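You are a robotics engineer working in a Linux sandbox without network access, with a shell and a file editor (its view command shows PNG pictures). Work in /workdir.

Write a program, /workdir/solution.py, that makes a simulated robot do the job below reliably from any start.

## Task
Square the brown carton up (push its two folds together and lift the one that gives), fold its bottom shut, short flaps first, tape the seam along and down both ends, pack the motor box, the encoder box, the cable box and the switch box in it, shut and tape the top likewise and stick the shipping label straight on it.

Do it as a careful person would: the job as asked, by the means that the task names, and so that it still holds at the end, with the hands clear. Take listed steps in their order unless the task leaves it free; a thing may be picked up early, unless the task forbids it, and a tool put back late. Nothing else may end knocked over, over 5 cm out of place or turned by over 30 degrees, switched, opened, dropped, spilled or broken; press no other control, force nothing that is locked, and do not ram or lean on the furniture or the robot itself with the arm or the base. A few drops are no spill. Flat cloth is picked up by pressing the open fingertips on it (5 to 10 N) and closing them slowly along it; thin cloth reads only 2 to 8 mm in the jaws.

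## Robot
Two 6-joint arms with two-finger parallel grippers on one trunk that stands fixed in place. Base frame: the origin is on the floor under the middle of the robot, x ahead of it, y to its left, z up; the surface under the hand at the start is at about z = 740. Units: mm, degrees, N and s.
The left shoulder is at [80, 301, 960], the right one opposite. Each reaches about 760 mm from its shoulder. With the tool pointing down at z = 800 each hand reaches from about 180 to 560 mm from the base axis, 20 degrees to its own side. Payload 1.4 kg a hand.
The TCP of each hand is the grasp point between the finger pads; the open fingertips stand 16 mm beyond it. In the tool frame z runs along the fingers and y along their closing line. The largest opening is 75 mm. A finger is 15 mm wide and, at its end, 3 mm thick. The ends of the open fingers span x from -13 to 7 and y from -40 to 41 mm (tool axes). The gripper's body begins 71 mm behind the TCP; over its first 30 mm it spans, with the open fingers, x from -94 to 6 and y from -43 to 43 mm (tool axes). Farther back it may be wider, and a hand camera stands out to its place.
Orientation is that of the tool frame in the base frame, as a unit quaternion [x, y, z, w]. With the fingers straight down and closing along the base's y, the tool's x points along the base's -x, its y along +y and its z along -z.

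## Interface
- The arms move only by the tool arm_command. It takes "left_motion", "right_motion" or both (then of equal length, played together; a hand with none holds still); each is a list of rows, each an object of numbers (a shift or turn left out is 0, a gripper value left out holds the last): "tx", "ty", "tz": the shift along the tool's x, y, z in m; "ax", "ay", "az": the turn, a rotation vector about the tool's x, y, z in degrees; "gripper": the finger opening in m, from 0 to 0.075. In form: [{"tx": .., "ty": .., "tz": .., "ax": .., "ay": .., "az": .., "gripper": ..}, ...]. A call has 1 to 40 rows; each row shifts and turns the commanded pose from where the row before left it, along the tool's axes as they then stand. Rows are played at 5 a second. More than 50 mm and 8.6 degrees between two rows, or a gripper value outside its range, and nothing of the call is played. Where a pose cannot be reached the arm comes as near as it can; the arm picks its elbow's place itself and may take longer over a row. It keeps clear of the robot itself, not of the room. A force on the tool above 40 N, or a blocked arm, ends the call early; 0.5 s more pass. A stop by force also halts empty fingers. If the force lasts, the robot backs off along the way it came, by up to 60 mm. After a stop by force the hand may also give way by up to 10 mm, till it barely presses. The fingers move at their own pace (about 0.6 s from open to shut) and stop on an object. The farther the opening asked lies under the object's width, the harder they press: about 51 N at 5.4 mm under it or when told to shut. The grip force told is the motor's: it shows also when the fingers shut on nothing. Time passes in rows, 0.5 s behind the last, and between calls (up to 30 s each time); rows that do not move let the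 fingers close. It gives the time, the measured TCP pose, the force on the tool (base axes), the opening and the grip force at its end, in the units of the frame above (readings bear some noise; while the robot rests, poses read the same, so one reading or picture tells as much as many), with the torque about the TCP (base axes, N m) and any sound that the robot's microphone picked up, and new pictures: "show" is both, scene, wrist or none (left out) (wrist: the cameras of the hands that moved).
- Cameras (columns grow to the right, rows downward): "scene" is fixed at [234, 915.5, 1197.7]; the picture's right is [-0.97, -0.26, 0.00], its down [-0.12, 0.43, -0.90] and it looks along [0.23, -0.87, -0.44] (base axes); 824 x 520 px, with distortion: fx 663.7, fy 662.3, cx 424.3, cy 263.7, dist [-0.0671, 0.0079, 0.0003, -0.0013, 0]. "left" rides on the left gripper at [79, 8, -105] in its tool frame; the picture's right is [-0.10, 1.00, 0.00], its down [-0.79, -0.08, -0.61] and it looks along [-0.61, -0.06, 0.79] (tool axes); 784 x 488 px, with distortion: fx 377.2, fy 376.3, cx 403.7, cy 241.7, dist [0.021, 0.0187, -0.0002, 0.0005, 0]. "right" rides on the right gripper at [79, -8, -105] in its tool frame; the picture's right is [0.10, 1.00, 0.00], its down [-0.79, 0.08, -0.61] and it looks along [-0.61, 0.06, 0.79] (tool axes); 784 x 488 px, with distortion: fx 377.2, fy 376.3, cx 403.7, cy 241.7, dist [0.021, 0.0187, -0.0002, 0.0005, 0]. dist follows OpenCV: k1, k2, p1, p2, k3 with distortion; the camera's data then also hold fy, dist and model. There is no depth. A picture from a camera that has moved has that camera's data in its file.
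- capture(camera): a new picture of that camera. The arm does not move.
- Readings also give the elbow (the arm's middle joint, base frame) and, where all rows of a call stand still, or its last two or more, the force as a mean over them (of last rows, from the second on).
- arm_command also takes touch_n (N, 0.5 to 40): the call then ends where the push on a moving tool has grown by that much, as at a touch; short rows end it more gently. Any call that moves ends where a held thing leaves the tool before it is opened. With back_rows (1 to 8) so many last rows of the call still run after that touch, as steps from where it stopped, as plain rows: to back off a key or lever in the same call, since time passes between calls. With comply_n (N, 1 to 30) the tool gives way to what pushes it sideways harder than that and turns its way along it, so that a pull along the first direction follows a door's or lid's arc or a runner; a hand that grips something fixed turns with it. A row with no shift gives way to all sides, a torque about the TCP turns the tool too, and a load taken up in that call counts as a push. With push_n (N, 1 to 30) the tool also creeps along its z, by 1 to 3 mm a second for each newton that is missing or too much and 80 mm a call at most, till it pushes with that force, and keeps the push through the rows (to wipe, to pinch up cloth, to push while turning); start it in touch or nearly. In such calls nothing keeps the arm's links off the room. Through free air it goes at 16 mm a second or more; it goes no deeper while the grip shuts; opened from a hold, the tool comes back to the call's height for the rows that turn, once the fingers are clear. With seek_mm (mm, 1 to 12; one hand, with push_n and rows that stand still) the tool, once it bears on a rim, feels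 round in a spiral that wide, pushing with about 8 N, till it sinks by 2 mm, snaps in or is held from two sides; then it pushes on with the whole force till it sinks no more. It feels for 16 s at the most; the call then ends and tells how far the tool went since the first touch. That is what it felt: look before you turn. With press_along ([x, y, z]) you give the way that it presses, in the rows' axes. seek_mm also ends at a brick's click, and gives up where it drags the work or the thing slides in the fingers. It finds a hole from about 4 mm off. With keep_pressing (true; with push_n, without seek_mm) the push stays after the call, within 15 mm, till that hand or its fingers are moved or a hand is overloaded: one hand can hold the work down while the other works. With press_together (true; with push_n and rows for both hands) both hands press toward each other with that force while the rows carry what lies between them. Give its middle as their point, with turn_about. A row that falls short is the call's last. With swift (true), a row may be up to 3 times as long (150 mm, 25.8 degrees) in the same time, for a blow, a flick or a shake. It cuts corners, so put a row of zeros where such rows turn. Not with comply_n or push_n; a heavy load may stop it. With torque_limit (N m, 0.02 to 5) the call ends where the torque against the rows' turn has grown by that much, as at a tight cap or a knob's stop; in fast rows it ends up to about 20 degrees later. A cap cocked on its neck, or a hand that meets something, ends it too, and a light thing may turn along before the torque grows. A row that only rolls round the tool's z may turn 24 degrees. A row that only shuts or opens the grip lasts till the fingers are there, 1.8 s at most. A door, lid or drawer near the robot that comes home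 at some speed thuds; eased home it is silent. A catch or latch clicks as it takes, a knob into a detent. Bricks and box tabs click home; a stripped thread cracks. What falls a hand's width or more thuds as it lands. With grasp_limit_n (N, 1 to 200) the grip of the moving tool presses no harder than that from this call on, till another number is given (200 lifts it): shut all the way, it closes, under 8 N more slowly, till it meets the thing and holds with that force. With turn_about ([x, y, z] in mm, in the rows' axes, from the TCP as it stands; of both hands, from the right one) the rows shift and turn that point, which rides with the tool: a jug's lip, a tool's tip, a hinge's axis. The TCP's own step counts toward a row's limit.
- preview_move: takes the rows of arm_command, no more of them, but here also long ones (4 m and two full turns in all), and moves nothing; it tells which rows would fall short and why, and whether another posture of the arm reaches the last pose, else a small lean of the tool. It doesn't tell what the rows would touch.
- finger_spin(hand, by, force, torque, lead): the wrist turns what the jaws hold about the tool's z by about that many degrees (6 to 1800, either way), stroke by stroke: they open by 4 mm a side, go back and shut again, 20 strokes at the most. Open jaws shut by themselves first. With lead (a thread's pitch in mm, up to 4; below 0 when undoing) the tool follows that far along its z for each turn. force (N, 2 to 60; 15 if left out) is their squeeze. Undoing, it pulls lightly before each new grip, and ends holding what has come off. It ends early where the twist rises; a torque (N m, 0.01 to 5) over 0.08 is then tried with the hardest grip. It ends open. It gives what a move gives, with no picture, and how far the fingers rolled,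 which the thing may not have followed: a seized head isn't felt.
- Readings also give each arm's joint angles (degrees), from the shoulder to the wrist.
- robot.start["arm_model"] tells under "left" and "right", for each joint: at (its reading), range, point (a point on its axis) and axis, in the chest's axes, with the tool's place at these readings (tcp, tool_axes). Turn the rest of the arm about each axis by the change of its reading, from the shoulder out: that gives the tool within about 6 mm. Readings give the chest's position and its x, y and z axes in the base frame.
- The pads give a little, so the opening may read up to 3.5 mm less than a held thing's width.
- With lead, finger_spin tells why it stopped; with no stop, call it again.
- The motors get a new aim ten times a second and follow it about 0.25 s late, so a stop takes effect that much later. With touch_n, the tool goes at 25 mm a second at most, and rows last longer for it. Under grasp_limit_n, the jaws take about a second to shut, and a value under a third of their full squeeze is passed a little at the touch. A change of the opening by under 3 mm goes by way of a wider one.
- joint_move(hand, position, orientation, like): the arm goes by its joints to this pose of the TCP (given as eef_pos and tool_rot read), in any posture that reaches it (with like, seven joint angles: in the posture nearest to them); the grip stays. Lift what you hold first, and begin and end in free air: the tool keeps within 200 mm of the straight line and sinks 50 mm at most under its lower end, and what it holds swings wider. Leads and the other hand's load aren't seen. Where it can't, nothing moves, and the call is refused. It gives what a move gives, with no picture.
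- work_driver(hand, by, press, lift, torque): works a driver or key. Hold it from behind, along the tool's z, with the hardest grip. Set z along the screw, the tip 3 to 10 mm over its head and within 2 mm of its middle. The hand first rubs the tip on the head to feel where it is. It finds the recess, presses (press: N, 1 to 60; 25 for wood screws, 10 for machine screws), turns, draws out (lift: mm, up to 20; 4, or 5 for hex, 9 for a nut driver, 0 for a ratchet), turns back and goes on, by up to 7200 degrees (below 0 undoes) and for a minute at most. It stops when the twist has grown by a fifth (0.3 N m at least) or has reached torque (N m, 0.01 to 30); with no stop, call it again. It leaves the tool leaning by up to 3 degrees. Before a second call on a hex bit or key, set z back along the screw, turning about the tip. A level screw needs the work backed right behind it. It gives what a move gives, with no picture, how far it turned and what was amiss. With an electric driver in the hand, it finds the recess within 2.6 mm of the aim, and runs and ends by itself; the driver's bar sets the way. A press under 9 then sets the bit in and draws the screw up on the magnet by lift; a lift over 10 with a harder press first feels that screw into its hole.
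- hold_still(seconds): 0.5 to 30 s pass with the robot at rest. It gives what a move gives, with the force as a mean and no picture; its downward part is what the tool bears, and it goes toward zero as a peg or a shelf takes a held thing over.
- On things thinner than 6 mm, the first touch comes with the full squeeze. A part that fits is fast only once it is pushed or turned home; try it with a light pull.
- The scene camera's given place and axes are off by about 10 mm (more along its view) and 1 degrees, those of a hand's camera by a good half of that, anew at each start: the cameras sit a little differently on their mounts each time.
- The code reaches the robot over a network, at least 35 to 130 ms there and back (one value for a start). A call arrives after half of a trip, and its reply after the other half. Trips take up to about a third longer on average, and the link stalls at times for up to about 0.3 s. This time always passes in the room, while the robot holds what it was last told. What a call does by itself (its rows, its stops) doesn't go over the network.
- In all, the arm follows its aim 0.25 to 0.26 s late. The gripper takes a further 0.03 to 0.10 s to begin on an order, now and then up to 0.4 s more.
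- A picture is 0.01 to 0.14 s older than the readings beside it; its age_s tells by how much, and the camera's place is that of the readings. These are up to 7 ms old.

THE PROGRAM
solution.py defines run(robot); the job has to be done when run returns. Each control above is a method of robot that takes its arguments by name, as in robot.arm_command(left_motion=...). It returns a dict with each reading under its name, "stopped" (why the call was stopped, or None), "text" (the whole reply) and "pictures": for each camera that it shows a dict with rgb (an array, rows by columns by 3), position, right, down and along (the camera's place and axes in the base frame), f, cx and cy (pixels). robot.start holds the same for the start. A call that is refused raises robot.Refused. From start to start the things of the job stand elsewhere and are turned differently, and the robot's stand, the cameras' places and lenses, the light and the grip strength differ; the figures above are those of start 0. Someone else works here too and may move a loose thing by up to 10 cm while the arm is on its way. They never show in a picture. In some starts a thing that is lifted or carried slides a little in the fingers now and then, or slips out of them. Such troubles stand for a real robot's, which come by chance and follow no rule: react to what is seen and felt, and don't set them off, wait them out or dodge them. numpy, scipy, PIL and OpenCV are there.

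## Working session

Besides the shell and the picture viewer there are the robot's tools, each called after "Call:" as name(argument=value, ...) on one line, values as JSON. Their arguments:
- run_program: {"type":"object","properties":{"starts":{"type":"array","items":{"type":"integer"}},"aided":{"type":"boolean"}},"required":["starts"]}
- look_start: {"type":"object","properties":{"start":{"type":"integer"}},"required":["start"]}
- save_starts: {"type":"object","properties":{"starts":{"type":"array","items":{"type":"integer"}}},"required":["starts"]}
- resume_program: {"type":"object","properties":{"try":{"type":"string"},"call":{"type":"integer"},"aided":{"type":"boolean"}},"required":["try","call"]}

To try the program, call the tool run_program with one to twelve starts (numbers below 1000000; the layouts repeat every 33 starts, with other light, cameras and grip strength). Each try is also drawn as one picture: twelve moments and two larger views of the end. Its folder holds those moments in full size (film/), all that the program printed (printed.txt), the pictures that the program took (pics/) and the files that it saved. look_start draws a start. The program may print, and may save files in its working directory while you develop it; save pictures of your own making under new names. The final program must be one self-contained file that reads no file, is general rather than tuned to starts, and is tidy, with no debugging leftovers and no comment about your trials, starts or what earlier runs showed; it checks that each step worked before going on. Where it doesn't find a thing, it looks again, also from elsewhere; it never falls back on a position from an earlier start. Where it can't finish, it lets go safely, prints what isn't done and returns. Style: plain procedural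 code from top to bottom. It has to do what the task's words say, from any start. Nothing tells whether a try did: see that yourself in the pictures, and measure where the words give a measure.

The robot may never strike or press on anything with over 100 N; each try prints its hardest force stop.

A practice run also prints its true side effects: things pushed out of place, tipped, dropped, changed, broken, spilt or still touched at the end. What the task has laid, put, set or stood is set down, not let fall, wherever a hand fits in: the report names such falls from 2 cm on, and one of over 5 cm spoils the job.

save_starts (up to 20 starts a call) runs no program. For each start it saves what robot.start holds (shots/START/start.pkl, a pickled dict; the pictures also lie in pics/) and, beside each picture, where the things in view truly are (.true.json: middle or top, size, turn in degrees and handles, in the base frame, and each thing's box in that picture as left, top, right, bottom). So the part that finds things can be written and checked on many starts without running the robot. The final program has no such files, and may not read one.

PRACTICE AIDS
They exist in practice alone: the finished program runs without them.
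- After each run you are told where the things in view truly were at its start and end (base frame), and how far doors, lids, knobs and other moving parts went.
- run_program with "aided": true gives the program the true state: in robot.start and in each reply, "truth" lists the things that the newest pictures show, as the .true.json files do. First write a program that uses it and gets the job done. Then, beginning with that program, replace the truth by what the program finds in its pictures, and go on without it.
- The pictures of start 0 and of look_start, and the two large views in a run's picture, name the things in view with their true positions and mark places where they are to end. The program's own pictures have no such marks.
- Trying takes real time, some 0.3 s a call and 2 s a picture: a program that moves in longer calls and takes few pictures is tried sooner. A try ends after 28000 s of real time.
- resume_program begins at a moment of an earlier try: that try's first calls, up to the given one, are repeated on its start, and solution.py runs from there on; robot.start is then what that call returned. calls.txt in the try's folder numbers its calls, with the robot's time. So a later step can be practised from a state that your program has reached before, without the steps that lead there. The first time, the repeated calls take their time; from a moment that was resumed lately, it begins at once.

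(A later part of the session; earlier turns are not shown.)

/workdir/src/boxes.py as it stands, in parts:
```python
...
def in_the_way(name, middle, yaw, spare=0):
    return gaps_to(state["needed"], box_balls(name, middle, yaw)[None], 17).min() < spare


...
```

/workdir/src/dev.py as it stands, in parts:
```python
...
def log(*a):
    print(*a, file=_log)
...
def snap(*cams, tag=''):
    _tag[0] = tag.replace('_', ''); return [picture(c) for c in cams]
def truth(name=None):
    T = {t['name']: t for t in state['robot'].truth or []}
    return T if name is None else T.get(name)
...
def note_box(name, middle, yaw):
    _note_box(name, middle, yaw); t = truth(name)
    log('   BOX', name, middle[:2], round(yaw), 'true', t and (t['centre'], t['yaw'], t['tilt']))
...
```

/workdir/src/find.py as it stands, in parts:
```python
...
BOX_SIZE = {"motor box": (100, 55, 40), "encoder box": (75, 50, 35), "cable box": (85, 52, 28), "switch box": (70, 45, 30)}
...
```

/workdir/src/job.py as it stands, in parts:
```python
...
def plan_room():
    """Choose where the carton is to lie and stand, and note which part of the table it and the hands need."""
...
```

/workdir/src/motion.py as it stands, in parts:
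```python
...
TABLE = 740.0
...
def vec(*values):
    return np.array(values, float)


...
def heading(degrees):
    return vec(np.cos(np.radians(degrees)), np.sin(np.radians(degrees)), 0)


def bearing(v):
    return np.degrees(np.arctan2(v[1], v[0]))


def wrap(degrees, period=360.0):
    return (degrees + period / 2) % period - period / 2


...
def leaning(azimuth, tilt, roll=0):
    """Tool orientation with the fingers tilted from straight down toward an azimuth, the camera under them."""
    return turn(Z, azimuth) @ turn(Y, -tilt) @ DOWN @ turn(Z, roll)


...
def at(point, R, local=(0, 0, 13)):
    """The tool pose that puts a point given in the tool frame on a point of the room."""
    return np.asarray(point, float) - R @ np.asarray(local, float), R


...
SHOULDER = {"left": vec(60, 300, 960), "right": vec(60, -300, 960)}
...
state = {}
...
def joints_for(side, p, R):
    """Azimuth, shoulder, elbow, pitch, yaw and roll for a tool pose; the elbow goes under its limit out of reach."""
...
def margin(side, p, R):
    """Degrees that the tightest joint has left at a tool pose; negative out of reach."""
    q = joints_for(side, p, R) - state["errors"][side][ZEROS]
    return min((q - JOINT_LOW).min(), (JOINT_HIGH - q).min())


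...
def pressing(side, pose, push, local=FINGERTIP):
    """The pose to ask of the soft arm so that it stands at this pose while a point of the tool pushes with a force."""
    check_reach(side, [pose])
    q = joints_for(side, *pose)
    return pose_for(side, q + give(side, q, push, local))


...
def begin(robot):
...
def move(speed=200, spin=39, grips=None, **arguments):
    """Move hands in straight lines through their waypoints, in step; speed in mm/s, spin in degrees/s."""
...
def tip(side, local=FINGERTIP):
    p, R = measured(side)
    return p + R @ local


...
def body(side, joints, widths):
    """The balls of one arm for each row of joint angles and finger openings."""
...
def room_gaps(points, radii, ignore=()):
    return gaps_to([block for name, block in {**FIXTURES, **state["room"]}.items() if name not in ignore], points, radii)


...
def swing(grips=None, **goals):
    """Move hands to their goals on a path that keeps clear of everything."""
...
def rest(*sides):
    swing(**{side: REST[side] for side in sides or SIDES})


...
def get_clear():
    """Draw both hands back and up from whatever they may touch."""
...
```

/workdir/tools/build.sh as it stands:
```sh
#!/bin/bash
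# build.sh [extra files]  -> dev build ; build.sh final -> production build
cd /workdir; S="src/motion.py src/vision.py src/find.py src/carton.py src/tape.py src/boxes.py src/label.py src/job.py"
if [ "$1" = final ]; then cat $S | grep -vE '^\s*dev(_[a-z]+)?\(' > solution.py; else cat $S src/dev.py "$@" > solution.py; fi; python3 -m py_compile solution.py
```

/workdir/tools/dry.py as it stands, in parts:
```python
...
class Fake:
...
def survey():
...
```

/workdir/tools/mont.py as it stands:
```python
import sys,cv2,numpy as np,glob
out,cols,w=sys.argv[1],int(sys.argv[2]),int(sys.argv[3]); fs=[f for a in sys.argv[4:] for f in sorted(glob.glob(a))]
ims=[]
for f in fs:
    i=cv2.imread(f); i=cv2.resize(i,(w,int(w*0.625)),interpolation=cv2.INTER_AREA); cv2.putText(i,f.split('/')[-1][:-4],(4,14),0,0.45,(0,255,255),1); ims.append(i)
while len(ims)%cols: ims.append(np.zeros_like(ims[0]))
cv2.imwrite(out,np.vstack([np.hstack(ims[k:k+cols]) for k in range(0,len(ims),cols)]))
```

```bash
cd /workdir; grep -n "STEP 10" -A 40 runs/094_start6/log.txt | cut -c1-200 | grep -v "snap\|FIT"; echo; grep -n "STEP 1 " -A 75 runs/094_start13/log.txt | cut -c1-200 | grep -v "snap\|FIT"
```

```text
345:STEP 10 packing the encoder box | call 215 t=433.3 rt=750 cpu=42
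346-#216 t=435.6 look_from L[ 311.1  227.9 1060.6] e[-1.8 -0.2  1.8] F[ 1.2 -1.8  2.2] w74.6 R[ 310.1 -194.5 1057.1] e[-1.9 -2.   0.5] F[ 0.2 -0.3 -0.9] w74.6 
350-   CARTON open at the top [414.8  18.6] -88.3 err u 0.6 v 2.6 yaw 0.7
351-   TRUE c[499.0, 24.0, 792.0] yaw-89.0 tilt90 babo=90 bato=-0 frbo=90 frto=0 lebo=90 leto=0 lewa=88 ribo=90 rito=1
352-#219 t=438.5 pack R[ 291.2 -332.2 1041.5] e[ 1.2 -2.2  1.5] F[-0.6  0.8 -0.2] w74.6 
353-#220 t=442.0 look_from L[571.2 391.2 926.2] e[10.2  3.1  7.1] F[-6.8 -1.2 -3. ] w74.6 
360-#222 t=445.0 look_from L[ 188.6  307.1 1004.5] e[-7.6 -0.2  4.5] F[1.2 1.2 1.6] w74.6 
368-#224 t=447.5 look_from L[ 447.1  366.8 1002.6] e[-1.3  1.7  2.6] F[-5.8 -0.8 -3.3] w74.6 
376-#226 t=449.8 look_from L[ 449.1  163.5 1005. ] e[-1.5  0.7  5. ] F[-6.2  2.9 -3. ] w74.6 
384-   BOX cable box [ 467.8 -187.9] 46 true ([651.0, 413.0, 754.0], -29.0, 0)
385-#228 t=452.7 look_from L[626.1 369.5 890.9] e[-1.2 -0.7  5.3] F[-3.4 -1.5 -0.2] w74.6 

58:STEP 1 making room | call 37 t=44.9 rt=96 cpu=21
59-#40 t=59.1 make_room L[ 295.   331.2 1043.4] e[5.  1.2 3.4] F[-1.6  1.  -1. ] w75.0 
60-#41 t=61.6 look_from R[ 391.7 -407.   973.7] e[ 1.6 -1.7  0.3] F[-5.2  1.1 -1.8] w75.0 
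63-   GUN [ 353.9 -490.2] 10.8 true ([355.0, -489.0, 769.0], 10.0, 0)
64-#43 t=63.5 grasp_gun R[ 371.9 -487.5  871.9] e[ 2.2 -0.3  1.9] F[-0.6  0.1  1.4] w64.0 
66-   NOTE still there [-0.4 -3.  -0.6] 0.97 0.89
67-#45 t=65.4 grasp_gun R[ 372.3 -488.8  768. ] e[ 2.7 -1.6  2. ] F[ 0.6 -0.6  1.6] w64.0 
68-#46 t=66.6 grasp_gun R[ 372.5 -488.9  767. ] e[ 2.9 -1.7  1. ] F[-0.7  0.2  0.5] w21.8 
69-   NOTE gun width 21.8
70-#47 t=69.6 shift_gun R[ 415.5 -550.7  769.4] e[ 3.9 -0.9  1.4] F[-1.2  0.3 -3.8] w21.8 
71-#48 t=70.4 shift_gun R[ 416.3 -550.3  768.3] e[ 4.6 -0.4  2.3] F[-2.2  2.3  0.7] w21.8 
72-#49 t=71.5 shift_gun R[ 414.9 -550.4  767.2] e[ 3.3 -0.5  1.2] F[-0.4 -0.3  0.4] w64.3 
73-#50 t=72.7 shift_gun R[ 411.8 -547.8  866. ] e[ 0.2  2.1 -4. ] F[-2.2  0.6 -1.9] w64.3 
74-#51 t=75.3 look_from R[ 375.1 -403.   972.7] e[ 2.1 -2.  -0.7] F[ 0.2 -0.6 -1.5] w75.0 
77-   GUN [ 404.2 -561.9] 54.3 true ([405.0, -561.0, 769.0], 54.0, 0)
78-#53 t=77.8 make_room R[ 290.7 -332.2 1041.1] e[ 0.7 -2.2  1.1] F[-0.9  0.8 -2.3] w75.0 
79-#54 t=79.5 look_from L[311.1 227.  933.7] e[0.6 1.4 3.9] F[0.5 1.2 1.3] w75.0 
82-   BOX motor box [381.3 214.1] 105 true ([383.0, 212.0, 760.0], -75.0, 0)
83-#56 t=82.1 come_over L[382.4 216.6 820. ] e[1.1 2.5 4. ] F[-1.3  1.3  1.5] w75.0 
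85-   NOTE hover 0.95
86-#58 t=83.7 pick_box L[385.1 215.6 769.7] e[3.8 1.5 3.7] F[ 0.4 -0.6  0.5] w75.0 
87-#59 t=85.2 pick_box L[383.9 215.7 768.4] e[2.5 1.6 2.4] F[ 1.  -0.7  0.7] w54.7 
88-#60 t=86.3 pick_box L[381.4 217.4 812.1] e[ 0.   3.3 -3.9] F[ 1.2 -0.4 -3.7] w54.7 
89-#61 t=88.9 set_box_down L[326.6 275.1 814.7] e[ 1.6  0.1 -1.3] F[ 2.2 -0.4 -2.4] w54.7 
90-#62 t=90.1 set_box_down L[326.7 275.7 768.8] e[1.7 0.7 4.8] F[ 0.5 -1.   4.7] w54.7 
91-#63 t=91.5 let_go_of_box L[326.2 275.3 768.9] e[1.2 0.3 4.9] F[ 0.5  0.  -0.2] w65.7 
92-   BOX motor box [325. 275.] 0 true ([326.0, 272.0, 760.0], 0.0, 0)
93-#64 t=92.7 set_box_down L[325.5 275.4 817.2] e[0.5 0.4 1.2] F[-0.4  0.2 -1.6] w65.7 
94-#65 t=95.0 look_from L[561.3  75.5 888.8] e[2.3 3.7 4.2] F[-8.7  5.2 -2.4] w74.7 
97-   BOX switch box [687.2  22.8] 165 true ([693.0, 21.0, 755.0], 166.0, 0)
98-#67 t=96.8 come_over L[679.3  30.7 823.1] e[0.3 1.  4.5] F[ 0.4 -0.5 -0.3] w0.0 
100-   NOTE hover 0.85
101-#69 t=100.0 drag_box L[676.2  32.9 778.7] e[ 38.8 -15.4  61.2] F[-7.1  3.2  6.8] w0.0 
102-#70 t=102.6 drag_box L[651.5  99.7 752.7] e[ 28.1 -31.4  33.6] F[ 8.6 -5.7  1.4] w0.0 
104-   TRUE bato=0 frbo=0 frto=0 lebo=0 leto=0 lewa=2 rito=-0
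105-#72 t=104.5 drag_box L[669.2  92.7 815.2] e[ 1.5  2.8 -4. ] F[ 4.6 -1.2 -0.6] w0.0 
106-   BOX switch box [675.   83.9] 165 true ([693.0, 21.0, 755.0], 166.0, 0)
107-#73 t=105.9 look_from L[561.8 123.2 901. ] e[ 2.9  6.1 -1.9] F[-2.4  0.7 -0.5] w75.0 
110-   BOX switch box [689.7  22.1] -14 true ([693.0, 21.0, 755.0], 166.0, 0)
111-#75 t=107.4 look_from L[557.6  79.1 876.5] e[ 0.7  6.3 -8.1] F[ 4.5 -1.9  0.7] w75.0 
114-   BOX switch box [690.2  22.5] 166 true ([693.0, 21.0, 755.0], 166.0, 0)
115-#77 t=109.2 come_over L[681.6  34.9 822.5] e[0.7 2.8 4. ] F[ 0.9 -0.8 -0.1] w0.0 
117-   NOTE hover 0.86
118-#79 t=112.4 drag_box L[678.   36.  778.7] e[ 38.8 -14.5  61.5] F[-2.8  1.1  6.4] w0.0 
119-#80 t=115.0 drag_box L[648.  106.4 752. ] e[ 29.6 -27.3  33. ] F[ 6.7 -5.2  3.2] w0.0 
121-   TRUE bato=0 frbo=0 frto=0 lebo=0 leto=0 lewa=2 ribo=-0 rito=-0
122-#82 t=116.9 drag_box L[665.4  96.7 814.6] e[ 0.9  3.2 -4.6] F[-0.3 -0.4 -1.7] w0.0 
123-   BOX switch box [672.8  84.9] 166 true ([693.0, 21.0, 755.0], 166.0, 0)
124-#83 t=118.3 look_from L[558.3 123.3 901.2] e[ 1.6  5.4 -1.7] F[ 6.7 -2.2  1.2] w74.7 
127-   BOX switch box [691.4  20.9] -14 true ([693.0, 21.0, 755.0], 166.0, 0)
128-#85 t=120.2 look_from L[561.2  76.2 882.9] e[ 2.6  4.5 -1.7] F[ 7.4 -3.8  1. ] w74.7 
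131-   BOX switch box [690.   22.9] -14 true ([693.0, 21.0, 755.0], 166.0, 0)
132-#87 t=122.2 come_over L[683.9  34.4 823. ] e[3.  2.2 4.5] F[ 6.3 -3.8 -0.1] w0.0 
```

View /workdir/runs/094_start13/film.png

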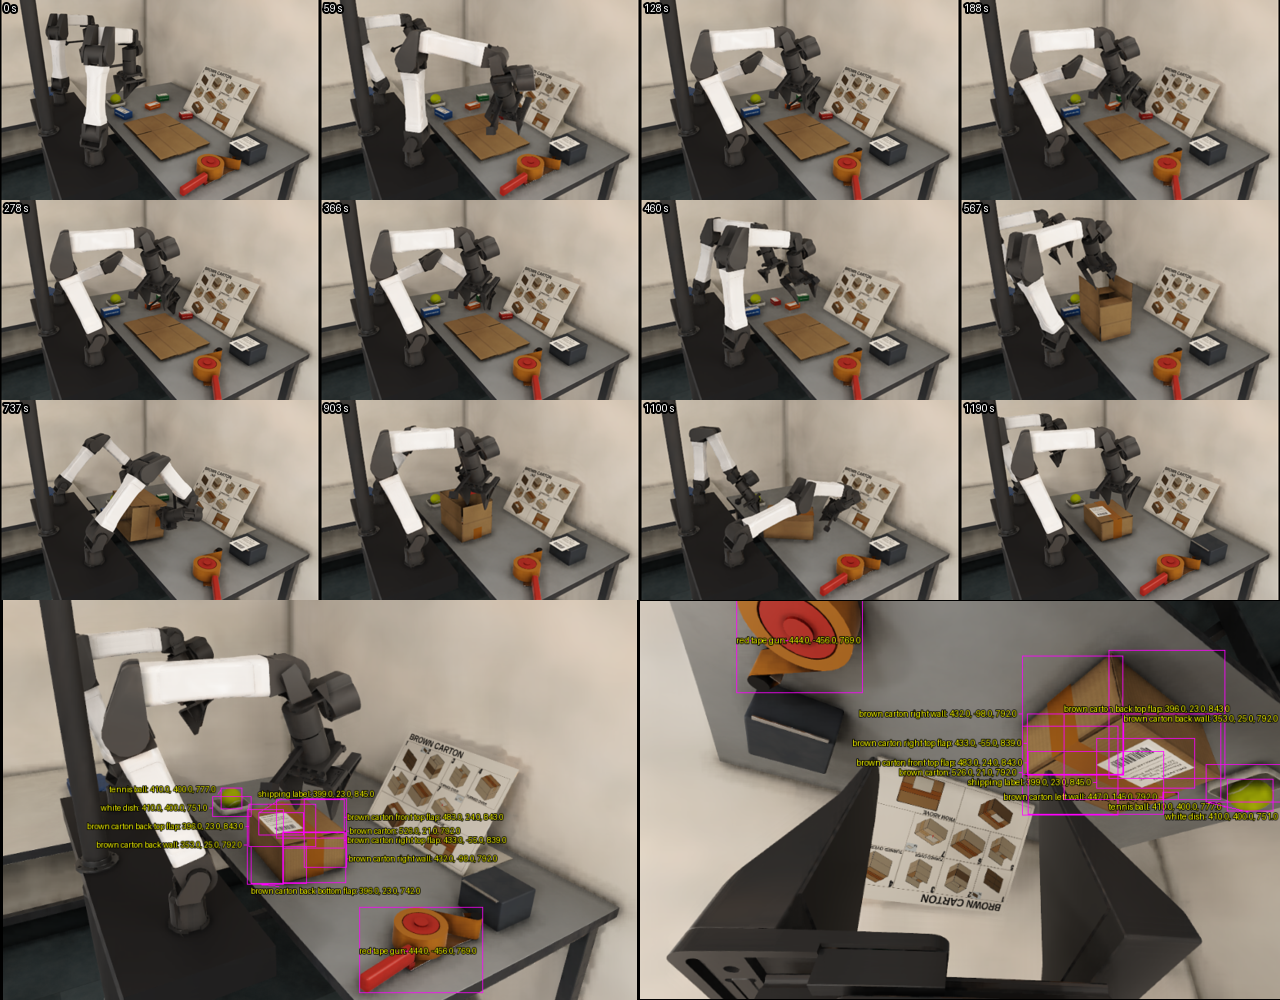

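```bash
cd /workdir && sed -n 353,400p runs/094_start6/log.txt | cut -c1-200; grep -n "BOX\|TROUBLE" runs/094_start6/log.txt | sed -n 12,60p | cut -c1-150;  grep -n "BOX switch\|TROUBLE\|STEP" runs/094_start13/log.txt | cut -c1-120 | awk 'NR>50'
```

```text
#220 t=442.0 look_from L[571.2 391.2 926.2] e[10.2  3.1  7.1] F[-6.8 -1.2 -3. ] w74.6 
snap s068_findbox_left call 221
   FIT orange [724.3 430.1 151.2] sd [1.1 0.9 2. ] share 0.50 views 1
   FIT orange [724.3 430.1 -28.8] sd [1.1 0.9 2. ] share 0.50 views 1
   FIT orange [721.  428.8  86.5] sd [2.  1.5 3.4] share 0.29 views 1
   FIT orange [723.9 426.7 -47.6] sd [2.1 1.6 3.7] share 0.37 views 1
   FIT orange [724.2 427.6 133.7] sd [2.  1.6 3.5] share 0.39 views 1
#222 t=445.0 look_from L[ 188.6  307.1 1004.5] e[-7.6 -0.2  4.5] F[1.2 1.2 1.6] w74.6 
snap s069_findbox_left call 223
   FIT orange [724.3 430.1 151.2] sd [1.1 0.9 2. ] share 0.50 views 1
   FIT orange [724.3 430.1 -28.8] sd [1.1 0.9 2. ] share 0.50 views 1
   FIT orange [711.2 435.5  65.6] sd [2.9 2.1 6.6] share 0.27 views 1
   FIT orange [723.9 426.7 -47.6] sd [2.1 1.6 3.7] share 0.37 views 1
   FIT orange [724.2 427.6 133.7] sd [2.  1.6 3.5] share 0.39 views 1
   FIT orange [ 474.1 -177.6   99.4] sd [2.6 5.7 4.3] share 0.85 views 1
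#224 t=447.5 look_from L[ 447.1  366.8 1002.6] e[-1.3  1.7  2.6] F[-5.8 -0.8 -3.3] w74.6 
snap s070_findbox_left call 225
   FIT orange [ 472.7 -190.2   45.4] sd [3.1 3.2 5. ] share 0.67 views 1
   FIT orange [ 483.5 -165.6   97.8] sd [2.6 5.2 5.8] share 0.56 views 1
   FIT orange [724.3 430.1 151.2] sd [1.1 0.9 2. ] share 0.29 views 2
   FIT orange [ 474.1 -177.6   99.4] sd [2.6 5.7 4.3] share 0.85 views 1
   FIT orange [ 456.6 -141.6  -34.5] sd [5.9 6.  2.7] share 0.28 views 1
   FIT orange [ 460.2 -144.6  144.5] sd [10.1 10.4  3.2] share 0.33 views 1
#226 t=449.8 look_from L[ 449.1  163.5 1005. ] e[-1.5  0.7  5. ] F[-6.2  2.9 -3. ] w74.6 
snap s071_findbox_left call 227
   FIT orange [ 467.8 -187.9   46.1] sd [1.4 1.5 3.3] share 0.57 views 2
   FIT orange [ 490.  -191.1  124.4] sd [1.9 2.6 2.3] share 0.47 views 2
   FIT orange [652.4 412.4 -29.8] sd [0.9 0.9 2. ] share 0.51 views 3
   FIT orange [ 460.6 -177.    47.8] sd [1.4 1.6 3.5] share 0.34 views 2
   FIT orange [ 492.8 -184.2  140.9] sd [1.7 2.2 2.4] share 0.26 views 2
   FIT orange [403.7 189.1 -25. ] sd [40. 40. 25.] share 0.00 views 1
   BOX cable box [ 467.8 -187.9] 46 true ([651.0, 413.0, 754.0], -29.0, 0)
#228 t=452.7 look_from L[626.1 369.5 890.9] e[-1.2 -0.7  5.3] F[-3.4 -1.5 -0.2] w74.6 
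snap s072_findbox_left call 229
   FIT green [764.1 402.1  29.4] sd [1.1 0.6 1.3] share 0.88 views 1
   BOX encoder box [764.1 402.1] 29 true ([765.0, 400.0, 757.0], 33.0, 0)
#230 t=454.5 come_over L[747.7 395.6 830.2] e[ 0.4 -2.9  7.4] F[-10.   -1.   -0.3] w0.0 
snap s073_comeover_left call 231
   NOTE hover 0.79
#232 t=457.7 drag_box L[741.7 394.  781.6] e[40.8  2.2 62.7] F[5.7 1.3 5.4] w0.0 
#233 t=461.9 drag_box L[478.2 325.6 763.1] e[-0.9  1.3 -0.4] F[ 0.4 -0.2 -0.4] w0.0 
snap s074_dragged_scene call 234
   TRUE c[499.0, 24.0, 792.0] yaw-89.0 tilt90 babo=90 bato=-0 frto=0 lebo=90 leto=0 lewa=88 rito=1
#235 t=463.6 drag_box L[526.1 330.9 823.4] e[-2.  -0.7 -2.4] F[ 0.2  1.6 -0.9] w0.0 
   BOX encoder box [535.4 333.9] 29 true ([765.0, 400.0, 757.0], 33.0, 0)
#236 t=464.9 look_from L[464.5 323.9 930.1] e[-0.9  1.7 -0.8] F[-5.9 -0.1 -0.9] w75.0 
snap s075_findbox_left call 237
   FIT green [760.6 403.1  59.8] sd [2.7 1.8 6.8] share 0.88 views 1
401:   BOX encoder box [760.6 403.1] 60 true ([765.0, 400.0, 757.0], 33.0, 0)
405:   BOX encoder box [764.8 402.6] 30 true ([765.0, 400.0, 757.0], 33.0, 0)
409:   BOX encoder box [763.5 401.4] 29 true ([765.0, 400.0, 757.0], 33.0, 0)
415:   TROUBLE Failed('a move was stopped: stopped in row 6 (left hand): the force on the tool passed its limit at 40 N (the readings are from after t
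435:   BOX encoder box [764.5 403.1] 30 true ([765.0, 400.0, 757.0], 33.0, 0)
444:   BOX encoder box [531.7 339.3] 30 true ([765.0, 400.0, 757.0], 33.0, 0)
450:   BOX encoder box [749.  396.9] 90 true ([765.0, 400.0, 757.0], 33.0, 0)
454:   BOX encoder box [763.1 402.3] 29 true ([765.0, 400.0, 757.0], 33.0, 0)
458:   BOX encoder box [763.2 402.2] 30 true ([765.0, 400.0, 757.0], 33.0, 0)
467:   BOX encoder box [531.3 340.2] 30 true ([765.0, 400.0, 757.0], 33.0, 0)
474:   BOX encoder box [750.9 397.9] 92 true ([765.0, 400.0, 757.0], 33.0, 0)
478:   BOX encoder box [762.9 401.8] 29 true ([765.0, 400.0, 757.0], 33.0, 0)
482:   BOX encoder box [763.5 402.3] 29 true ([765.0, 400.0, 757.0], 33.0, 0)
491:   BOX encoder box [531.1 339.7] 29 true ([765.0, 400.0, 757.0], 33.0, 0)
495:   BOX encoder box [747.1 403.3] 125 true ([765.0, 400.0, 757.0], 33.0, 0)
499:   BOX encoder box [762.9 402.7] 30 true ([765.0, 400.0, 757.0], 33.0, 0)
503:   BOX encoder box [763.1 401.7] 29 true ([765.0, 400.0, 757.0], 33.0, 0)
512:   BOX encoder box [531.  340.5] 29 true ([765.0, 400.0, 757.0], 33.0, 0)
519:   BOX encoder box [767.1 395.4] 25 true ([765.0, 400.0, 757.0], 33.0, 0)
523:   BOX encoder box [764.  402.4] 29 true ([765.0, 400.0, 757.0], 33.0, 0)
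532:   BOX encoder box [535.3 333.3] 29 true ([764.0, 400.0, 757.0], 33.0, 0)
544:   BOX encoder box [754.6 395.7] 93 true ([764.0, 400.0, 757.0], 33.0, 0)
545:   TROUBLE Failed('the encoder box cannot be taken up') ['pack:2011']
565:   BOX encoder box [762.7 402.7] 29 true ([764.0, 400.0, 757.0], 33.0, 0)
569:   BOX encoder box [762.9 402.6] 29 true ([764.0, 400.0, 757.0], 33.0, 0)
578:   BOX encoder box [530.9 340.6] 29 true ([764.0, 400.0, 757.0], 33.0, 0)
586:   BOX encoder box [771.6 396.4] 26 true ([764.0, 400.0, 757.0], 33.0, 0)
590:   BOX encoder box [768.  402.5] 30 true ([764.0, 400.0, 757.0], 33.0, 0)
599:   BOX encoder box [539.8 334.3] 30 true ([764.0, 400.0, 757.0], 33.0, 0)
603:   BOX encoder box [748.1 403. ] 124 true ([764.0, 400.0, 757.0], 33.0, 0)
607:   BOX encoder box [762.2 402.2] 29 true ([764.0, 400.0, 757.0], 33.0, 0)
611:   BOX encoder box [763.3 401.9] 29 true ([764.0, 400.0, 757.0], 33.0, 0)
620:   BOX encoder box [530.4 340.1] 29 true ([765.0, 400.0, 757.0], 33.0, 0)
626:   BOX encoder box [752.  395.8] 92 true ([765.0, 400.0, 757.0], 33.0, 0)
630:   BOX encoder box [762.9 402.3] 29 true ([765.0, 400.0, 757.0], 33.0, 0)
634:   BOX encoder box [763.2 402.4] 29 true ([765.0, 400.0, 757.0], 33.0, 0)
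640:   TROUBLE Failed('a move was stopped: stopped in row 6 (left hand): the force on the tool passed its limit at 40 N (the readings are from after t
660:   BOX encoder box [763.3 402.6] 29 true ([764.0, 400.0, 757.0], 33.0, 0)
666:   TROUBLE Failed('a move was stopped: stopped in row 6 (left hand): the force on the tool passed its limit at 40 N (the readings are from after t
388:   BOX switch box [690.   23.7] -14 true ([693.0, 21.0, 755.0], 166.0, 0)
397:   BOX switch box [689.  161.7] -14 true ([693.0, 21.0, 755.0], 166.0, 0)
401:   BOX switch box [690.   21.8] -15 true ([693.0, 21.0, 755.0], 166.0, 0)
402:   TROUBLE Failed('the boxes are still in the way') ['make_room:1921']
421:   BOX switch box [688.3  23.5] 165 true ([693.0, 21.0, 755.0], 166.0, 0)
430:   BOX switch box [673.2  84.6] 165 true ([693.0, 21.0, 755.0], 166.0, 0)
434:   BOX switch box [689.6  22.8] 166 true ([693.0, 21.0, 755.0], 166.0, 0)
438:   BOX switch box [689.3  23.1] -14 true ([693.0, 21.0, 755.0], 166.0, 0)
447:   BOX switch box [689.6 162.8] -14 true ([693.0, 21.0, 755.0], 166.0, 0)
451:   BOX switch box [690.6  22.1] -15 true ([693.0, 21.0, 755.0], 166.0, 0)
455:   BOX switch box [688.9  24.3] -14 true ([693.0, 21.0, 755.0], 166.0, 0)
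464:   BOX switch box [673.7  84.9] -14 true ([693.0, 21.0, 755.0], 166.0, 0)
468:   BOX switch box [690.9  21.8] -14 true ([693.0, 21.0, 755.0], 166.0, 0)
472:   BOX switch box [689.4  22.9] 166 true ([693.0, 21.0, 755.0], 166.0, 0)
481:   BOX switch box [674.1  84.6] 166 true ([693.0, 21.0, 755.0], 166.0, 0)
485:   BOX switch box [689.8  22.3] -15 true ([693.0, 21.0, 755.0], 166.0, 0)
489:   BOX switch box [689.4  23.1] -14 true ([693.0, 21.0, 755.0], 166.0, 0)
498:   BOX switch box [672.9  85.1] -14 true ([693.0, 21.0, 755.0], 166.0, 0)
502:   BOX switch box [689.6  22.5] -14 true ([693.0, 21.0, 755.0], 166.0, 0)
506:   BOX switch box [689.8  23.7] -15 true ([693.0, 21.0, 755.0], 166.0, 0)
515:   BOX switch box [689.6 162.5] -15 true ([693.0, 21.0, 755.0], 166.0, 0)
519:   BOX switch box [689.9  22.2] 167 true ([693.0, 21.0, 755.0], 166.0, 0)
523:   BOX switch box [688.   23.1] -15 true ([693.0, 21.0, 755.0], 166.0, 0)
532:   BOX switch box [673.  85.] -15 true ([693.0, 21.0, 755.0], 166.0, 0)
536:   BOX switch box [690.6  20.9] -15 true ([693.0, 21.0, 755.0], 166.0, 0)
542:   BOX switch box [689.9  32.9] 7 true ([693.0, 21.0, 755.0], 166.0, 0)
546:   BOX switch box [690.3  24.9] 165 true ([693.0, 21.0, 755.0], 166.0, 0)
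550:   BOX switch box [687.9  23.1] 165 true ([693.0, 21.0, 755.0], 166.0, 0)
560:   BOX switch box [525. 350.] 90 true ([528.0, 351.0, 755.0], -91.0, 0)
562:STEP 2 squaring the carton | call 343 t=451.5 rt=742 cpu=56
622:STEP 3 turning its bottom up | call 375 t=520.3 rt=840 cpu=60
639:STEP 4 folding the short bottom flaps | call 385 t=549.5 rt=878 cpu=62
655:STEP 5 shutting and taping the bottom | call 394 t=566.5 rt=902 cpu=63
742:STEP 6 sliding the carton back | call 448 t=698.5 rt=1140 cpu=69
755:STEP 7 turning it on its side | call 455 t=719.7 rt=1173 cpu=71
772:STEP 8 turning it upright | call 465 t=748.5 rt=1212 cpu=73
789:STEP 9 packing the motor box | call 475 t=778.3 rt=1254 cpu=74
806:STEP 10 packing the encoder box | call 490 t=803.9 rt=1288 cpu=76
844:STEP 11 packing the cable box | call 517 t=851.5 rt=1362 cpu=79
867:STEP 12 packing the switch box | call 533 t=878.2 rt=1403 cpu=81
878:   BOX switch box [525.6 354. ] 90 true ([528.0, 351.0, 755.0], -91.0, 0)
890:STEP 13 folding the short top flaps | call 549 t=909.5 rt=1451 cpu=83
910:STEP 14 shutting and taping the top | call 559 t=929.2 rt=1482 cpu=85
1000:STEP 15 putting the tape gun back | call 616 t=1072.1 rt=1755 cpu=90
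1019:STEP 16 sliding the carton back | call 629 t=1091.3 rt=1781 cpu=91
1032:STEP 17 taking the label | call 635 t=1112.9 rt=1812 cpu=93
1044:STEP 18 laying it on the carton | call 645 t=1130.4 rt=1833 cpu=94
1057:STEP 19 pressing it down | call 654 t=1149.2 rt=1869 cpu=95
1072:STEP 20 clearing the hands | call 660 t=1187.2 rt=1929 cpu=96
```

```bash
cd /workdir && sed -n 40,60p runs/094_start6/log.txt | cut -c1-160; sed -n 547,561p runs/094_start13/log.txt | cut -c1-160; cat > exp/q3.py <<'E'
def run(robot):
    begin(robot); rest()
    def true(n):
        snap('scene', tag='t'); t=truth(n); return vec(*t['centre'][:2],TABLE), t['yaw']
    for n,tilt,push,way,w in (('switch box',30,7,-90,0),('switch box',42,7,90,0),('switch box',47,7,-90,0),('switch box',54,7,90,0),('switch box',54,7,-90,20),('switch box',54,12,90,0),('cable box',54,7,90,0),('cable box',42,7,-90,0),('cable box',48,7,90,0)):
        m,yaw=true(n); note_box(n,m,yaw); b=bearing(m-SHOULDER['left']); d=heading(b+way)
        P=lambda s,l=0: at(m+s*d+(state['size'][n][2]+l)*Z, leaning(b,tilt),(5,0,15))
        try:
            swing(left=P(0,35),grips={'left':w})
            move(speed=60,left=[P(0,-6),pressing('left',P(0),-push*Z)])
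            move(speed=80,left=[pressing('left',P(s),push/2*d-push*Z) for s in (0,4,8,12)])
            t1=tip('left'); move(speed=120,left=[P(12),P(12,60)])
        except Failed as e: log('FAILED',e); get_clear(); continue
        m2,y2=true(n); log('RESULT',n,tilt,push,way,w,'box moved',(m2-m)@d,'tip',(t1-m)@d,t1[2]-TABLE,'turn',y2-yaw)
E
tools/build.sh exp/q3.py
```

```text
#37 t=44.1 look_from L[320.7 475.6 997.5] e[ 0.9 -2.   0.9] F[1.5 1.1 0.7] w75.0 R[ 318.9 -476.7  998.3] e[-0.9  0.9  1.8] F[-0.9  1.  -1.3] w75.0 
snap s025_survey_left call 38
snap s026_survey_right call 39
   FIT calibration [494.  -33.7 -94.3  -0.1  -0.6   1.4   2.8  -0.2   0.7  -0.6   2.8   0.7  -0.6  -0.4   1.8 -10.9   0.3  -0.5   0.2  -0.2  -0.7   0.3   2.8   
  -0.6   0.3] sd [0.1 0.2 0.5] share 0.90 views 26
   FIT blue [497.3 327.   89.6] sd [0.5 0.4 0.8] share 0.99 views 4
   BOX motor box [497.3 327. ] 90 true ([495.0, 327.0, 760.0], -90.0, 0)
   FIT green [767.2 396.   29.8] sd [1.9 1.1 2. ] share 0.82 views 2
   BOX encoder box [767.2 396. ] 30 true ([765.0, 400.0, 757.0], 33.0, 0)
   FIT orange [654.6 412.7 -34. ] sd [1.1 0.8 1.8] share 1.00 views 3
   BOX cable box [654.6 412.7] -34 true ([651.0, 413.0, 754.0], -29.0, 0)
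   FIT red [604.  272.7  15.1] sd [0.9 0.5 1.3] share 0.96 views 6
   BOX switch box [604.  272.7] 15 true ([602.0, 273.0, 755.0], 14.0, 0)
   FIT gun red [ 454.2 -346.6    7.2] sd [0.7 0.6 0.3] share 0.86 views 6
   FIT white [762.6 -46.3 -42.3] sd [5.8 3.6 8.6] share 0.11 views 3
   FIT white [ 795.7 -334.   -52.3] sd [1.4 1.2 1.6] share 1.00 views 2
   FIT card [698.8  89.9 -91. ] sd [0.8 0.7 0.4] share 0.87 views 6
   FIT yellow [497.4 486.7 -12.6] sd [ 0.7  0.7 16.5] share 0.93 views 3
STEP 1 making room | call 37 t=44.1 rt=100 cpu=20
#40 t=57.2 make_room L[ 289.9  331.3 1040.2] e[-0.1  1.3  0.2] F[1.  1.3 1. ] w75.0 
#41 t=59.1 look_from R[ 453.7 -295.7  958.3] e[-1.9  0.   0.4] F[-3.3 -0.5 -1.7] w75.0 
#333 t=437.2 look_from L[558.   76.9 887. ] e[0.7 1.8 2.5] F[-2.8  1.2 -0.1] w75.0 stops so far: 1, the hardest at 40 N
snap s134_findbox_left call 334
   FIT red [687.9  23.1 165.5] sd [0.9 0.5 1.1] share 1.00 views 1
   BOX switch box [687.9  23.1] 165 true ([693.0, 21.0, 755.0], 166.0, 0)
#335 t=439.0 come_over L[673.   28.9 816.2] e[0.6 1.8 3.2] F[ 3.9 -1.3  0.7] w69.0 stops so far: 1, the hardest at 40 N
snap s135_comeover_left call 336
   NOTE hover 0.94
#337 t=440.5 pick_box L[672.1  29.3 763.3] e[-0.3  2.2  0.3] F[-6.7  2.8  1.7] w69.0 stops so far: 1, the hardest at 40 N
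#338 t=442.1 pick_box L[672.8  28.7 764.9] e[0.4 1.5 1.9] F[ 0.6 -0.2  1.4] w44.1 stops so far: 1, the hardest at 40 N
#339 t=443.3 pick_box L[669.4  30.3 804. ] e[-3.   3.2 -9. ] F[ 3.8 -3.  -2.4] w44.1 stops so far: 1, the hardest at 40 N
#340 t=447.6 set_box_down L[527.7 332.3 809.8] e[ 2.7 -1.7 -3.2] F[ 6.1 -2.1 -1.7] w44.1 stops so far: 1, the hardest at 40 N
#341 t=448.8 set_box_down L[528.3 333.5 765.2] e[ 3.3 -0.5  4.2] F[-3.1 -0.1  1.4] w44.0 stops so far: 1, the hardest at 40 N
#342 t=450.3 let_go_of_box L[527.8 333.3 762. ] e[ 2.8 -0.7  1. ] F[-1.1 -0.2  0.2] w56.0 stops so far: 1, the hardest at 40 N
   BOX switch box [525. 350.] 90 true ([528.0, 351.0, 755.0], -91.0, 0)
#343 t=451.5 set_box_down L[525.9 335.1 807.9] e[ 0.9  1.1 -5.1] F[-6.2  1.5  0.2] w56.0 stops so far: 1, the hardest at 40 N
```

Call:
resume_program(try="094_start6", call=37, aided=true)

```text
start 6: the program ran to its end; ended at 117 s after 55 calls; force stops 0; side effects: none; picture: runs/095_start6/film.png
truly, at the start (base frame, mm): brown carton middle [500.0, 53.0, 742.0], turned -94.0 degrees; motor box middle [495.0, 327.0, 760.0], turned -90.0 degrees; brown carton inside top [455.0, 57.0, 828.0], turned -94.0 degrees; encoder box middle [765.0, 400.0, 757.0], turned 33.0 degrees; cable box middle [651.0, 413.0, 754.0], turned -29.0 degrees; switch box middle [602.0, 273.0, 755.0], turned 14.0 degrees; shipping label middle [795.0, -330.0, 815.0], turned -52.0 degrees; brown carton back bottom flap middle [393.0, -109.0, 752.0], turned to 0.0 degrees (shut 90.0, open 0.0); brown carton right bottom flap middle [395.0, -144.0, 745.0], turned to -0.0 degrees (shut 90.0, open 0.0); brown carton front bottom flap middle [406.0, 61.0, 742.0], turned to 0.0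 degrees (shut 90.0, open 0.0); brown carton left bottom flap middle [413.0, 95.0, 749.0], turned to 0.0 degrees (shut 90.0, open 0.0); brown carton back wall middle [487.0, -116.0, 752.0], turned to 178.0 degrees (shut 90.0, open 0.0); brown carton right wall middle [484.0, -151.0, 745.0], turned to 2.0 degrees (shut 90.0, open 0.0); tennis ball middle [494.0, 485.0, 777.0], turned -101.0 degrees; brown carton left wall middle [502.0, 89.0, 749.0], turned to 2.0 degrees (shut 90.0, open 0.0); white dish middle [494.0, 485.0, 751.0], turned -101.0 degrees
truly, at the end (base frame, mm): brown carton middle [500.0, 53.0, 742.0], turned -94.0 degrees; motor box middle [476.0, 349.0, 760.0], turned -77.0 degrees; brown carton inside top [455.0, 57.0, 828.0], turned -94.0 degrees; encoder box middle [765.0, 400.0, 757.0], turned 33.0 degrees; cable box middle [652.0, 395.0, 754.0], turned -31.0 degrees; switch box middle [625.0, 273.0, 755.0], turned 11.0 degrees; shipping label middle [795.0, -330.0, 815.0], turned -52.0 degrees; tennis ball middle [494.0, 485.0, 777.0], turned -101.0 degrees; white dish middle [494.0, 485.0, 751.0], turned -101.0 degrees; brown carton left top flap middle [592.0, 82.0, 749.0], turned to 0.0 degrees (shut 90.0, open 0.0); leaflet middle [789.0, 91.0, 873.0], turned -90.0 degrees; brown carton left wall middle [502.0, 89.0, 749.0], turned to 2.0 degrees (shut 90.0, open 0.0); brown carton right bottom flap middle [395.0, -144.0, 745.0], turned to -0.0 degrees (shut 90.0, open 0.0); brown carton front top flap middle [593.0, 46.0, 742.0], turned to 0.0 degrees (shut 90.0, open 0.0); brown carton back bottom flap middle [393.0, -109.0, 752.0], turned to 0.0 degrees (shut 90.0, open 0.0); red tape gun middle [547.0, -315.0, 769.0], turned 7.0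 degrees
truly, parts that move: brown carton back bottom flap turns from 90 (shut) to 0 (open) degrees: 0 at the start, 0 to 0 on the way, 0 at the end; brown carton right bottom flap turns from 90 (shut) to 0 (open) degrees: -0 at the start, -0 to -0 on the way, -0 at the end; brown carton front bottom flap turns from 90 (shut) to 0 (open) degrees: 0 at the start, 0 to 0 on the way, 0 at the end; brown carton left bottom flap turns from 90 (shut) to 0 (open) degrees: 0 at the start, 0 to 0 on the way, 0 at the end; brown carton back wall turns from 90 (shut) to 0 (open) degrees: 178 at the start, 178 to 178 on the way, 178 at the end; brown carton right wall turns from 90 (shut) to 0 (open) degrees: 2 at the start, 2 to 2 on the way, 2 at the end; brown carton left wall turns from 90 (shut) to 0 (open) degrees: 2 at the start, 2 to 2 on the way, 2 at the end; brown carton right top flap turns from 90 (shut) to 0 (open) degrees: -0 at the start, -0 to -0 on the way, -0 at the end
```

```bash
cd /workdir && grep "RESULT\|FAILED\|PLAN" runs/095_start6/log.txt | cut -c1-200; python3 tools/mont.py /tmp/a.png 2 640 'runs/094_start13/s0[3-4]*_comeover_left.png' >/dev/null; ls runs/094_start13 | grep -i "dragged\|comeover" | grep png | head -5
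```

```text
RESULT switch box 30 7 -90 0 box moved 19.075976344995304 tip 20.72010112837421 29.218370511956437 turn -1.0
RESULT switch box 42 7 90 0 box moved 14.945870547606086 tip 22.009053756758217 30.182726699469413 turn 1.0
RESULT switch box 47 7 -90 0 box moved -16.833395769774874 tip 34.066765889227646 7.871397426393855 turn 2.0
   PLAN run 0.4s gap 8 l:motor box ends 53 l:motor box, 8 l:motor box
RESULT switch box 54 7 90 0 box moved -5.835706851149631 tip 31.793933899971783 2.850859515172033 turn -4.0
   PLAN run 0.3s gap 8 l:motor box ends 33 l:motor box, 8 l:motor box
RESULT switch box 54 7 -90 20 box moved 0.0 tip 33.36598184779129 30.935653603569335 turn 0.0
   PLAN run 0.3s gap 8 l:motor box ends 33 l:motor box, 8 l:motor box
RESULT switch box 54 12 90 0 box moved -5.846172864682019 tip 34.85960867765355 -0.7221573984925271 turn -1.0
   PLAN run 0.4s gap 7 l:motor box ends 33 l:motor box, 7 l:motor box
RESULT cable box 54 7 90 0 box moved 1.170006792969396 tip 24.829555746541303 28.22166785912873 turn 0.0
RESULT cable box 42 7 -90 0 box moved 19.034380795252552 tip 19.909784371845696 27.422362032880415 turn -2.0
RESULT cable box 48 7 90 0 box moved 0.0 tip 36.383274650617345 27.90697659998193 turn 0.0
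s031_comeover_left.png
s033_comeover_left.png
s034_dragged_scene.png
s037_comeover_left.png
s038_dragged_scene.png
```

```bash
cd /workdir && cat > /tmp/t8.py <<'E'
import sys
sys.argv=sys.argv[:1]
exec(open('/workdir/tools/dry.py').read())
for L in range(33):
    EV=[]; LOW={}; PICS=[0]; f=Fake(); begin(f); survey(); plan_room(); o=[]
    for n in BOX_SIZE:
        m,y=state['room'][n][:2]; d=np.hypot(*(m-SHOULDER['left'])[:2]); s=wrap(y-bearing(m-SHOULDER['left']),180)
        if d>575: o.append(f"{n[0]} d{d:.0f} skew{s:.0f}{'*' if in_the_way(n,m,y) else ''}")
    print(L,*o,sep=' | ')
E
python3 /tmp/t8.py
```

```text
0
1
2 | s d673 skew-34*
3
4 | c d586 skew73* | s d582 skew-48
5
6 | e d712 skew25 | c d602 skew-40
7
8 | c d620 skew-84* | s d642 skew-5
9 | s d632 skew7
10 | e d604 skew11
11 | e d635 skew0 | c d588 skew-14
12
13 | e d657 skew-11 | s d692 skew10*
14
15 | c d638 skew7
16 | e d616 skew-78 | c d578 skew5 | s d708 skew-82
17
18 | s d600 skew-43
19
20 | e d614 skew53 | c d581 skew10
21
22 | e d577 skew59 | c d622 skew-16
23
24
25 | c d578 skew15
26 | s d638 skew68
27 | e d588 skew-41* | s d673 skew54*
28
29
30 | e d618 skew-9*
31
32 | e d585 skew48*
```

```bash
cd /workdir && cat > exp/q3.py <<'E'
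def run(robot):
    begin(robot); rest()
    def true(n):
        snap('scene', tag='t'); t=truth(n); return vec(*t['centre'][:2],TABLE), t['yaw']
    for n,tilt,push,way,roll in (('switch box',54,7,90,-18),('switch box',54,7,-90,-10),('switch box',48,7,90,-10),('switch box',48,7,-90,-18),('switch box',48,7,90,-5),('cable box',54,7,90,-18),('cable box',54,7,180,-18),('encoder box',54,7,180,22),('encoder box',54,7,180,14)):
        m,yaw=true(n); note_box(n,m,yaw); b=bearing(m-SHOULDER['left']); d=heading(b+way); R=leaning(b,tilt,roll); loc=vec(5,37.5*np.sign(R[2,1]),15)
        if n[0]=='e': m=m-5*heading(b)
        P=lambda s,l=0: at(m+s*d+(state['size'][n][2]+l)*Z, R,loc)
        log('gaps',room_gaps(*body('left',joints_for('left',*P(0))[None],vec(75)),(n,)).round(),margin('left',*P(0)))
        try:
            swing(left=P(0,45),grips={'left':75})
            move(speed=60,left=[P(0,-6),pressing('left',P(0),-push*Z,loc)])
            move(speed=80,left=[pressing('left',P(s),push/2*d-push*Z,loc) for s in (0,3,6)])
            t1=tip('left',loc); snap('scene',tag='d'); move(speed=120,left=[P(6),P(6,60)])
        except Failed as e: log('FAILED',e); get_clear(); continue
        m2,y2=true(n); log('RESULT',n,tilt,push,way,roll,'box moved',round((m2-m)@d),'tip',round((t1-m)@d),round(t1[2]-TABLE),'turn',y2-yaw)
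E
tools/build.sh exp/q3.py
```

```text
(no output)
```

Call:
resume_program(try="094_start6", call=37, aided=true)

```text
start 6: the program ran to its end; ended at 120 s after 64 calls; force stops 0; side effects: none; picture: runs/096_start6/film.png
truly, at the start (base frame, mm): brown carton middle [500.0, 53.0, 742.0], turned -94.0 degrees; motor box middle [495.0, 327.0, 760.0], turned -90.0 degrees; brown carton inside top [455.0, 57.0, 828.0], turned -94.0 degrees; encoder box middle [765.0, 400.0, 757.0], turned 33.0 degrees; cable box middle [651.0, 413.0, 754.0], turned -29.0 degrees; switch box middle [602.0, 273.0, 755.0], turned 14.0 degrees; shipping label middle [795.0, -330.0, 815.0], turned -52.0 degrees; brown carton back bottom flap middle [393.0, -109.0, 752.0], turned to 0.0 degrees (shut 90.0, open 0.0); brown carton right bottom flap middle [395.0, -144.0, 745.0], turned to -0.0 degrees (shut 90.0, open 0.0); brown carton front bottom flap middle [406.0, 61.0, 742.0], turned to 0.0 degrees (shut 90.0, open 0.0); brown carton left bottom flap middle [413.0, 95.0, 749.0], turned to 0.0 degrees (shut 90.0, open 0.0); brown carton back wall middle [487.0, -116.0, 752.0], turned to 178.0 degrees (shut 90.0, open 0.0); brown carton right wall middle [484.0, -151.0, 745.0], turned to 2.0 degrees (shut 90.0, open 0.0); tennis ball middle [494.0, 485.0, 777.0], turned -101.0 degrees; brown carton left wall middle [502.0, 89.0, 749.0], turned to 2.0 degrees (shut 90.0, open 0.0); white dish middle [494.0, 485.0, 751.0], turned -101.0 degrees
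truly, at the end (base frame, mm): brown carton middle [500.0, 53.0, 742.0], turned -94.0 degrees; motor box middle [495.0, 327.0, 760.0], turned -90.0 degrees; brown carton inside top [455.0, 57.0, 828.0], turned -94.0 degrees; encoder box middle [765.0, 400.0, 757.0], turned 33.0 degrees; cable box middle [651.0, 413.0, 754.0], turned -29.0 degrees; switch box middle [614.0, 285.0, 755.0], turned 5.0 degrees; shipping label middle [795.0, -330.0, 815.0], turned -52.0 degrees; leaflet middle [793.0, 86.0, 873.0], turned -91.0 degrees; tennis ball middle [494.0, 485.0, 777.0], turned -101.0 degrees; white dish middle [494.0, 485.0, 751.0], turned -101.0 degrees; brown carton left top flap middle [592.0, 82.0, 749.0], turned to 0.0 degrees (shut 90.0, open 0.0); brown carton front top flap middle [593.0, 46.0, 742.0], turned to 0.0 degrees (shut 90.0, open 0.0); brown carton right bottom flap middle [395.0, -144.0, 745.0], turned to -0.0 degrees (shut 90.0, open 0.0); brown carton left wall middle [502.0, 89.0, 749.0], turned to 2.0 degrees (shut 90.0, open 0.0); brown carton back bottom flap middle [393.0, -109.0, 752.0], turned to 0.0 degrees (shut 90.0, open 0.0); red tape gun middle [547.0, -315.0, 769.0], turned 7.0 degrees
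truly, parts that move: brown carton back bottom flap turns from 90 (shut) to 0 (open) degrees: 0 at the start, 0 to 0 on the way, 0 at the end; brown carton right bottom flap turns from 90 (shut) to 0 (open) degrees: -0 at the start, -0 to -0 on the way, -0 at the end; brown carton front bottom flap turns from 90 (shut) to 0 (open) degrees: 0 at the start, 0 to 0 on the way, 0 at the end; brown carton left bottom flap turns from 90 (shut) to 0 (open) degrees: 0 at the start, 0 to 0 on the way, 0 at the end; brown carton back wall turns from 90 (shut) to 0 (open) degrees: 178 at the start, 178 to 178 on the way, 178 at the end; brown carton right wall turns from 90 (shut) to 0 (open) degrees: 2 at the start, 2 to 2 on the way, 2 at the end; brown carton left wall turns from 90 (shut) to 0 (open) degrees: 2 at the start, 2 to 2 on the way, 2 at the end; brown carton right top flap turns from 90 (shut) to 0 (open) degrees: -0 at the start, -0 to -0 on the way, -0 at the end
```

```bash
cd /workdir && grep "RESULT\|FAILED\|gaps" runs/096_start6/log.txt | cut -c1-200
```

```text
gaps [[  6. 146.  58. 529.  90.  -7. 132.  52. 511. 582. 576. 548.  92. 115. 137. 160. 182. 204.  62.  77.]] 52.20038489199791
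RESULT switch box 54 7 90 -18 box moved -14 tip 31 12 turn 3.0
gaps [[  8. 146.  58. 524.  91. -16. 125.  57. 496. 568. 561. 532.  86. 108. 131. 153. 176. 198.  77.  95.]] 54.66292677639545
RESULT switch box 54 7 -90 -10 box moved -16 tip 29 11 turn -6.0
gaps [[ 23. 145.  58. 527. 106. -15. 113.  41. 509. 583. 574. 543.  78.  99. 122. 144. 167. 189.  68.  84.]] 67.73154713502993
RESULT switch box 48 7 90 -10 box moved 0 tip 29 25 turn 0.0
gaps [[ 15. 144.  59. 529.  96. -16. 118.  43. 511. 585. 576. 544.  78. 100. 122. 144. 167. 189.  64.  82.]] 66.34032962493258
RESULT switch box 48 7 -90 -18 box moved -10 tip 26 16 turn -6.0
gaps [[ 26. 145.  58. 528. 115. -13. 108.  33. 517. 591. 582. 549.  79. 100. 123. 145. 168. 190.  63.  77.]] 68.2987941967134
RESULT switch box 48 7 90 -5 box moved 0 tip 28 25 turn 0.0
gaps [[  4. 133.  58. 557. 195. -10.  66.  89. 628. 693. 693. 657. 118. 129. 143. 159. 176. 194.   5.   7.]] 61.50620505311056
RESULT cable box 54 7 90 -18 box moved 0 tip 31 22 turn 0.0
gaps [[  4. 133.  58. 557. 195. -10.  66.  89. 628. 693. 693. 657. 118. 129. 143. 159. 176. 194.   5.   7.]] 61.50620505311056
RESULT cable box 54 7 180 -18 box moved 0 tip 15 20 turn 0.0
gaps [[ 11. 104.  75. 531. 151.  55.   4.  38. 541. 633. 587. 520.   2. -12.  -7.  14.  35.  57.  48.  84.]] 39.35109048464959
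RESULT encoder box 54 7 180 22 box moved -5 tip 15 27 turn 0.0
gaps [[ 12. 103.  75. 532. 156.  58.  13.  26. 548. 640. 595. 527.   4. -10. -11.   8.  30.  51.  59.  95.]] 37.10023570421464
RESULT encoder box 54 7 180 14 box moved -5 tip 16 27 turn 0.0
```

```bash
cd /workdir && cat > exp/q3.py <<'E'
def run(robot):
    begin(robot); rest()
    def true(n):
        snap('scene', tag='t'); t=truth(n); return vec(*t['centre'][:2],TABLE), t['yaw']
    k=0
    for n,tilt,roll in (('switch box',42,90),('switch box',35,90),('switch box',42,112),('switch box',48,112),('switch box',42,60),('switch box',42,30),('switch box',48,90),('switch box',44,0),('switch box',55,112)):
        m,yaw=true(n); note_box(n,m,yaw); b=bearing(m-SHOULDER['left']); k+=1; d=heading(b+(90 if m[1]<275 else -90)); push=7
        def G(r):
            R=leaning(b,tilt,r); p=at(m+30*Z,R,(0,0,15)); return min(room_gaps(*body('left',joints_for('left',*p)[None],vec(0)),(n,)).min(),3*margin('left',*p))
        roll=max((roll,-roll),key=G); R=leaning(b,tilt,roll); loc=vec(5 if R[2,0]<-0.1 else -5 if R[2,0]>0.1 else 0,0,15)
        P=lambda s,l=0: at(m+s*d+(state['size'][n][2]+l)*Z, R,loc)
        try:
            swing(left=P(0,35),grips={'left':0})
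            move(speed=60,left=[P(0,-6),pressing('left',P(0),-push*Z,loc)])
            move(speed=80,left=[pressing('left',P(s),push/2*d-push*Z,loc) for s in (0,2,4)])
            t1=tip('left',loc); move(speed=120,left=[P(4),P(4,60)])
        except Failed as e: log('FAILED',e); get_clear(); continue
        m2,y2=true(n); log('RESULT',n,tilt,roll,'gap',round(G(roll)),'box moved',round((m2-m)@d),'tip',round((t1-m)@d),round(t1[2]-TABLE),'turn',y2-yaw)
E
tools/build.sh exp/q3.py
```

```text
(no output)
```

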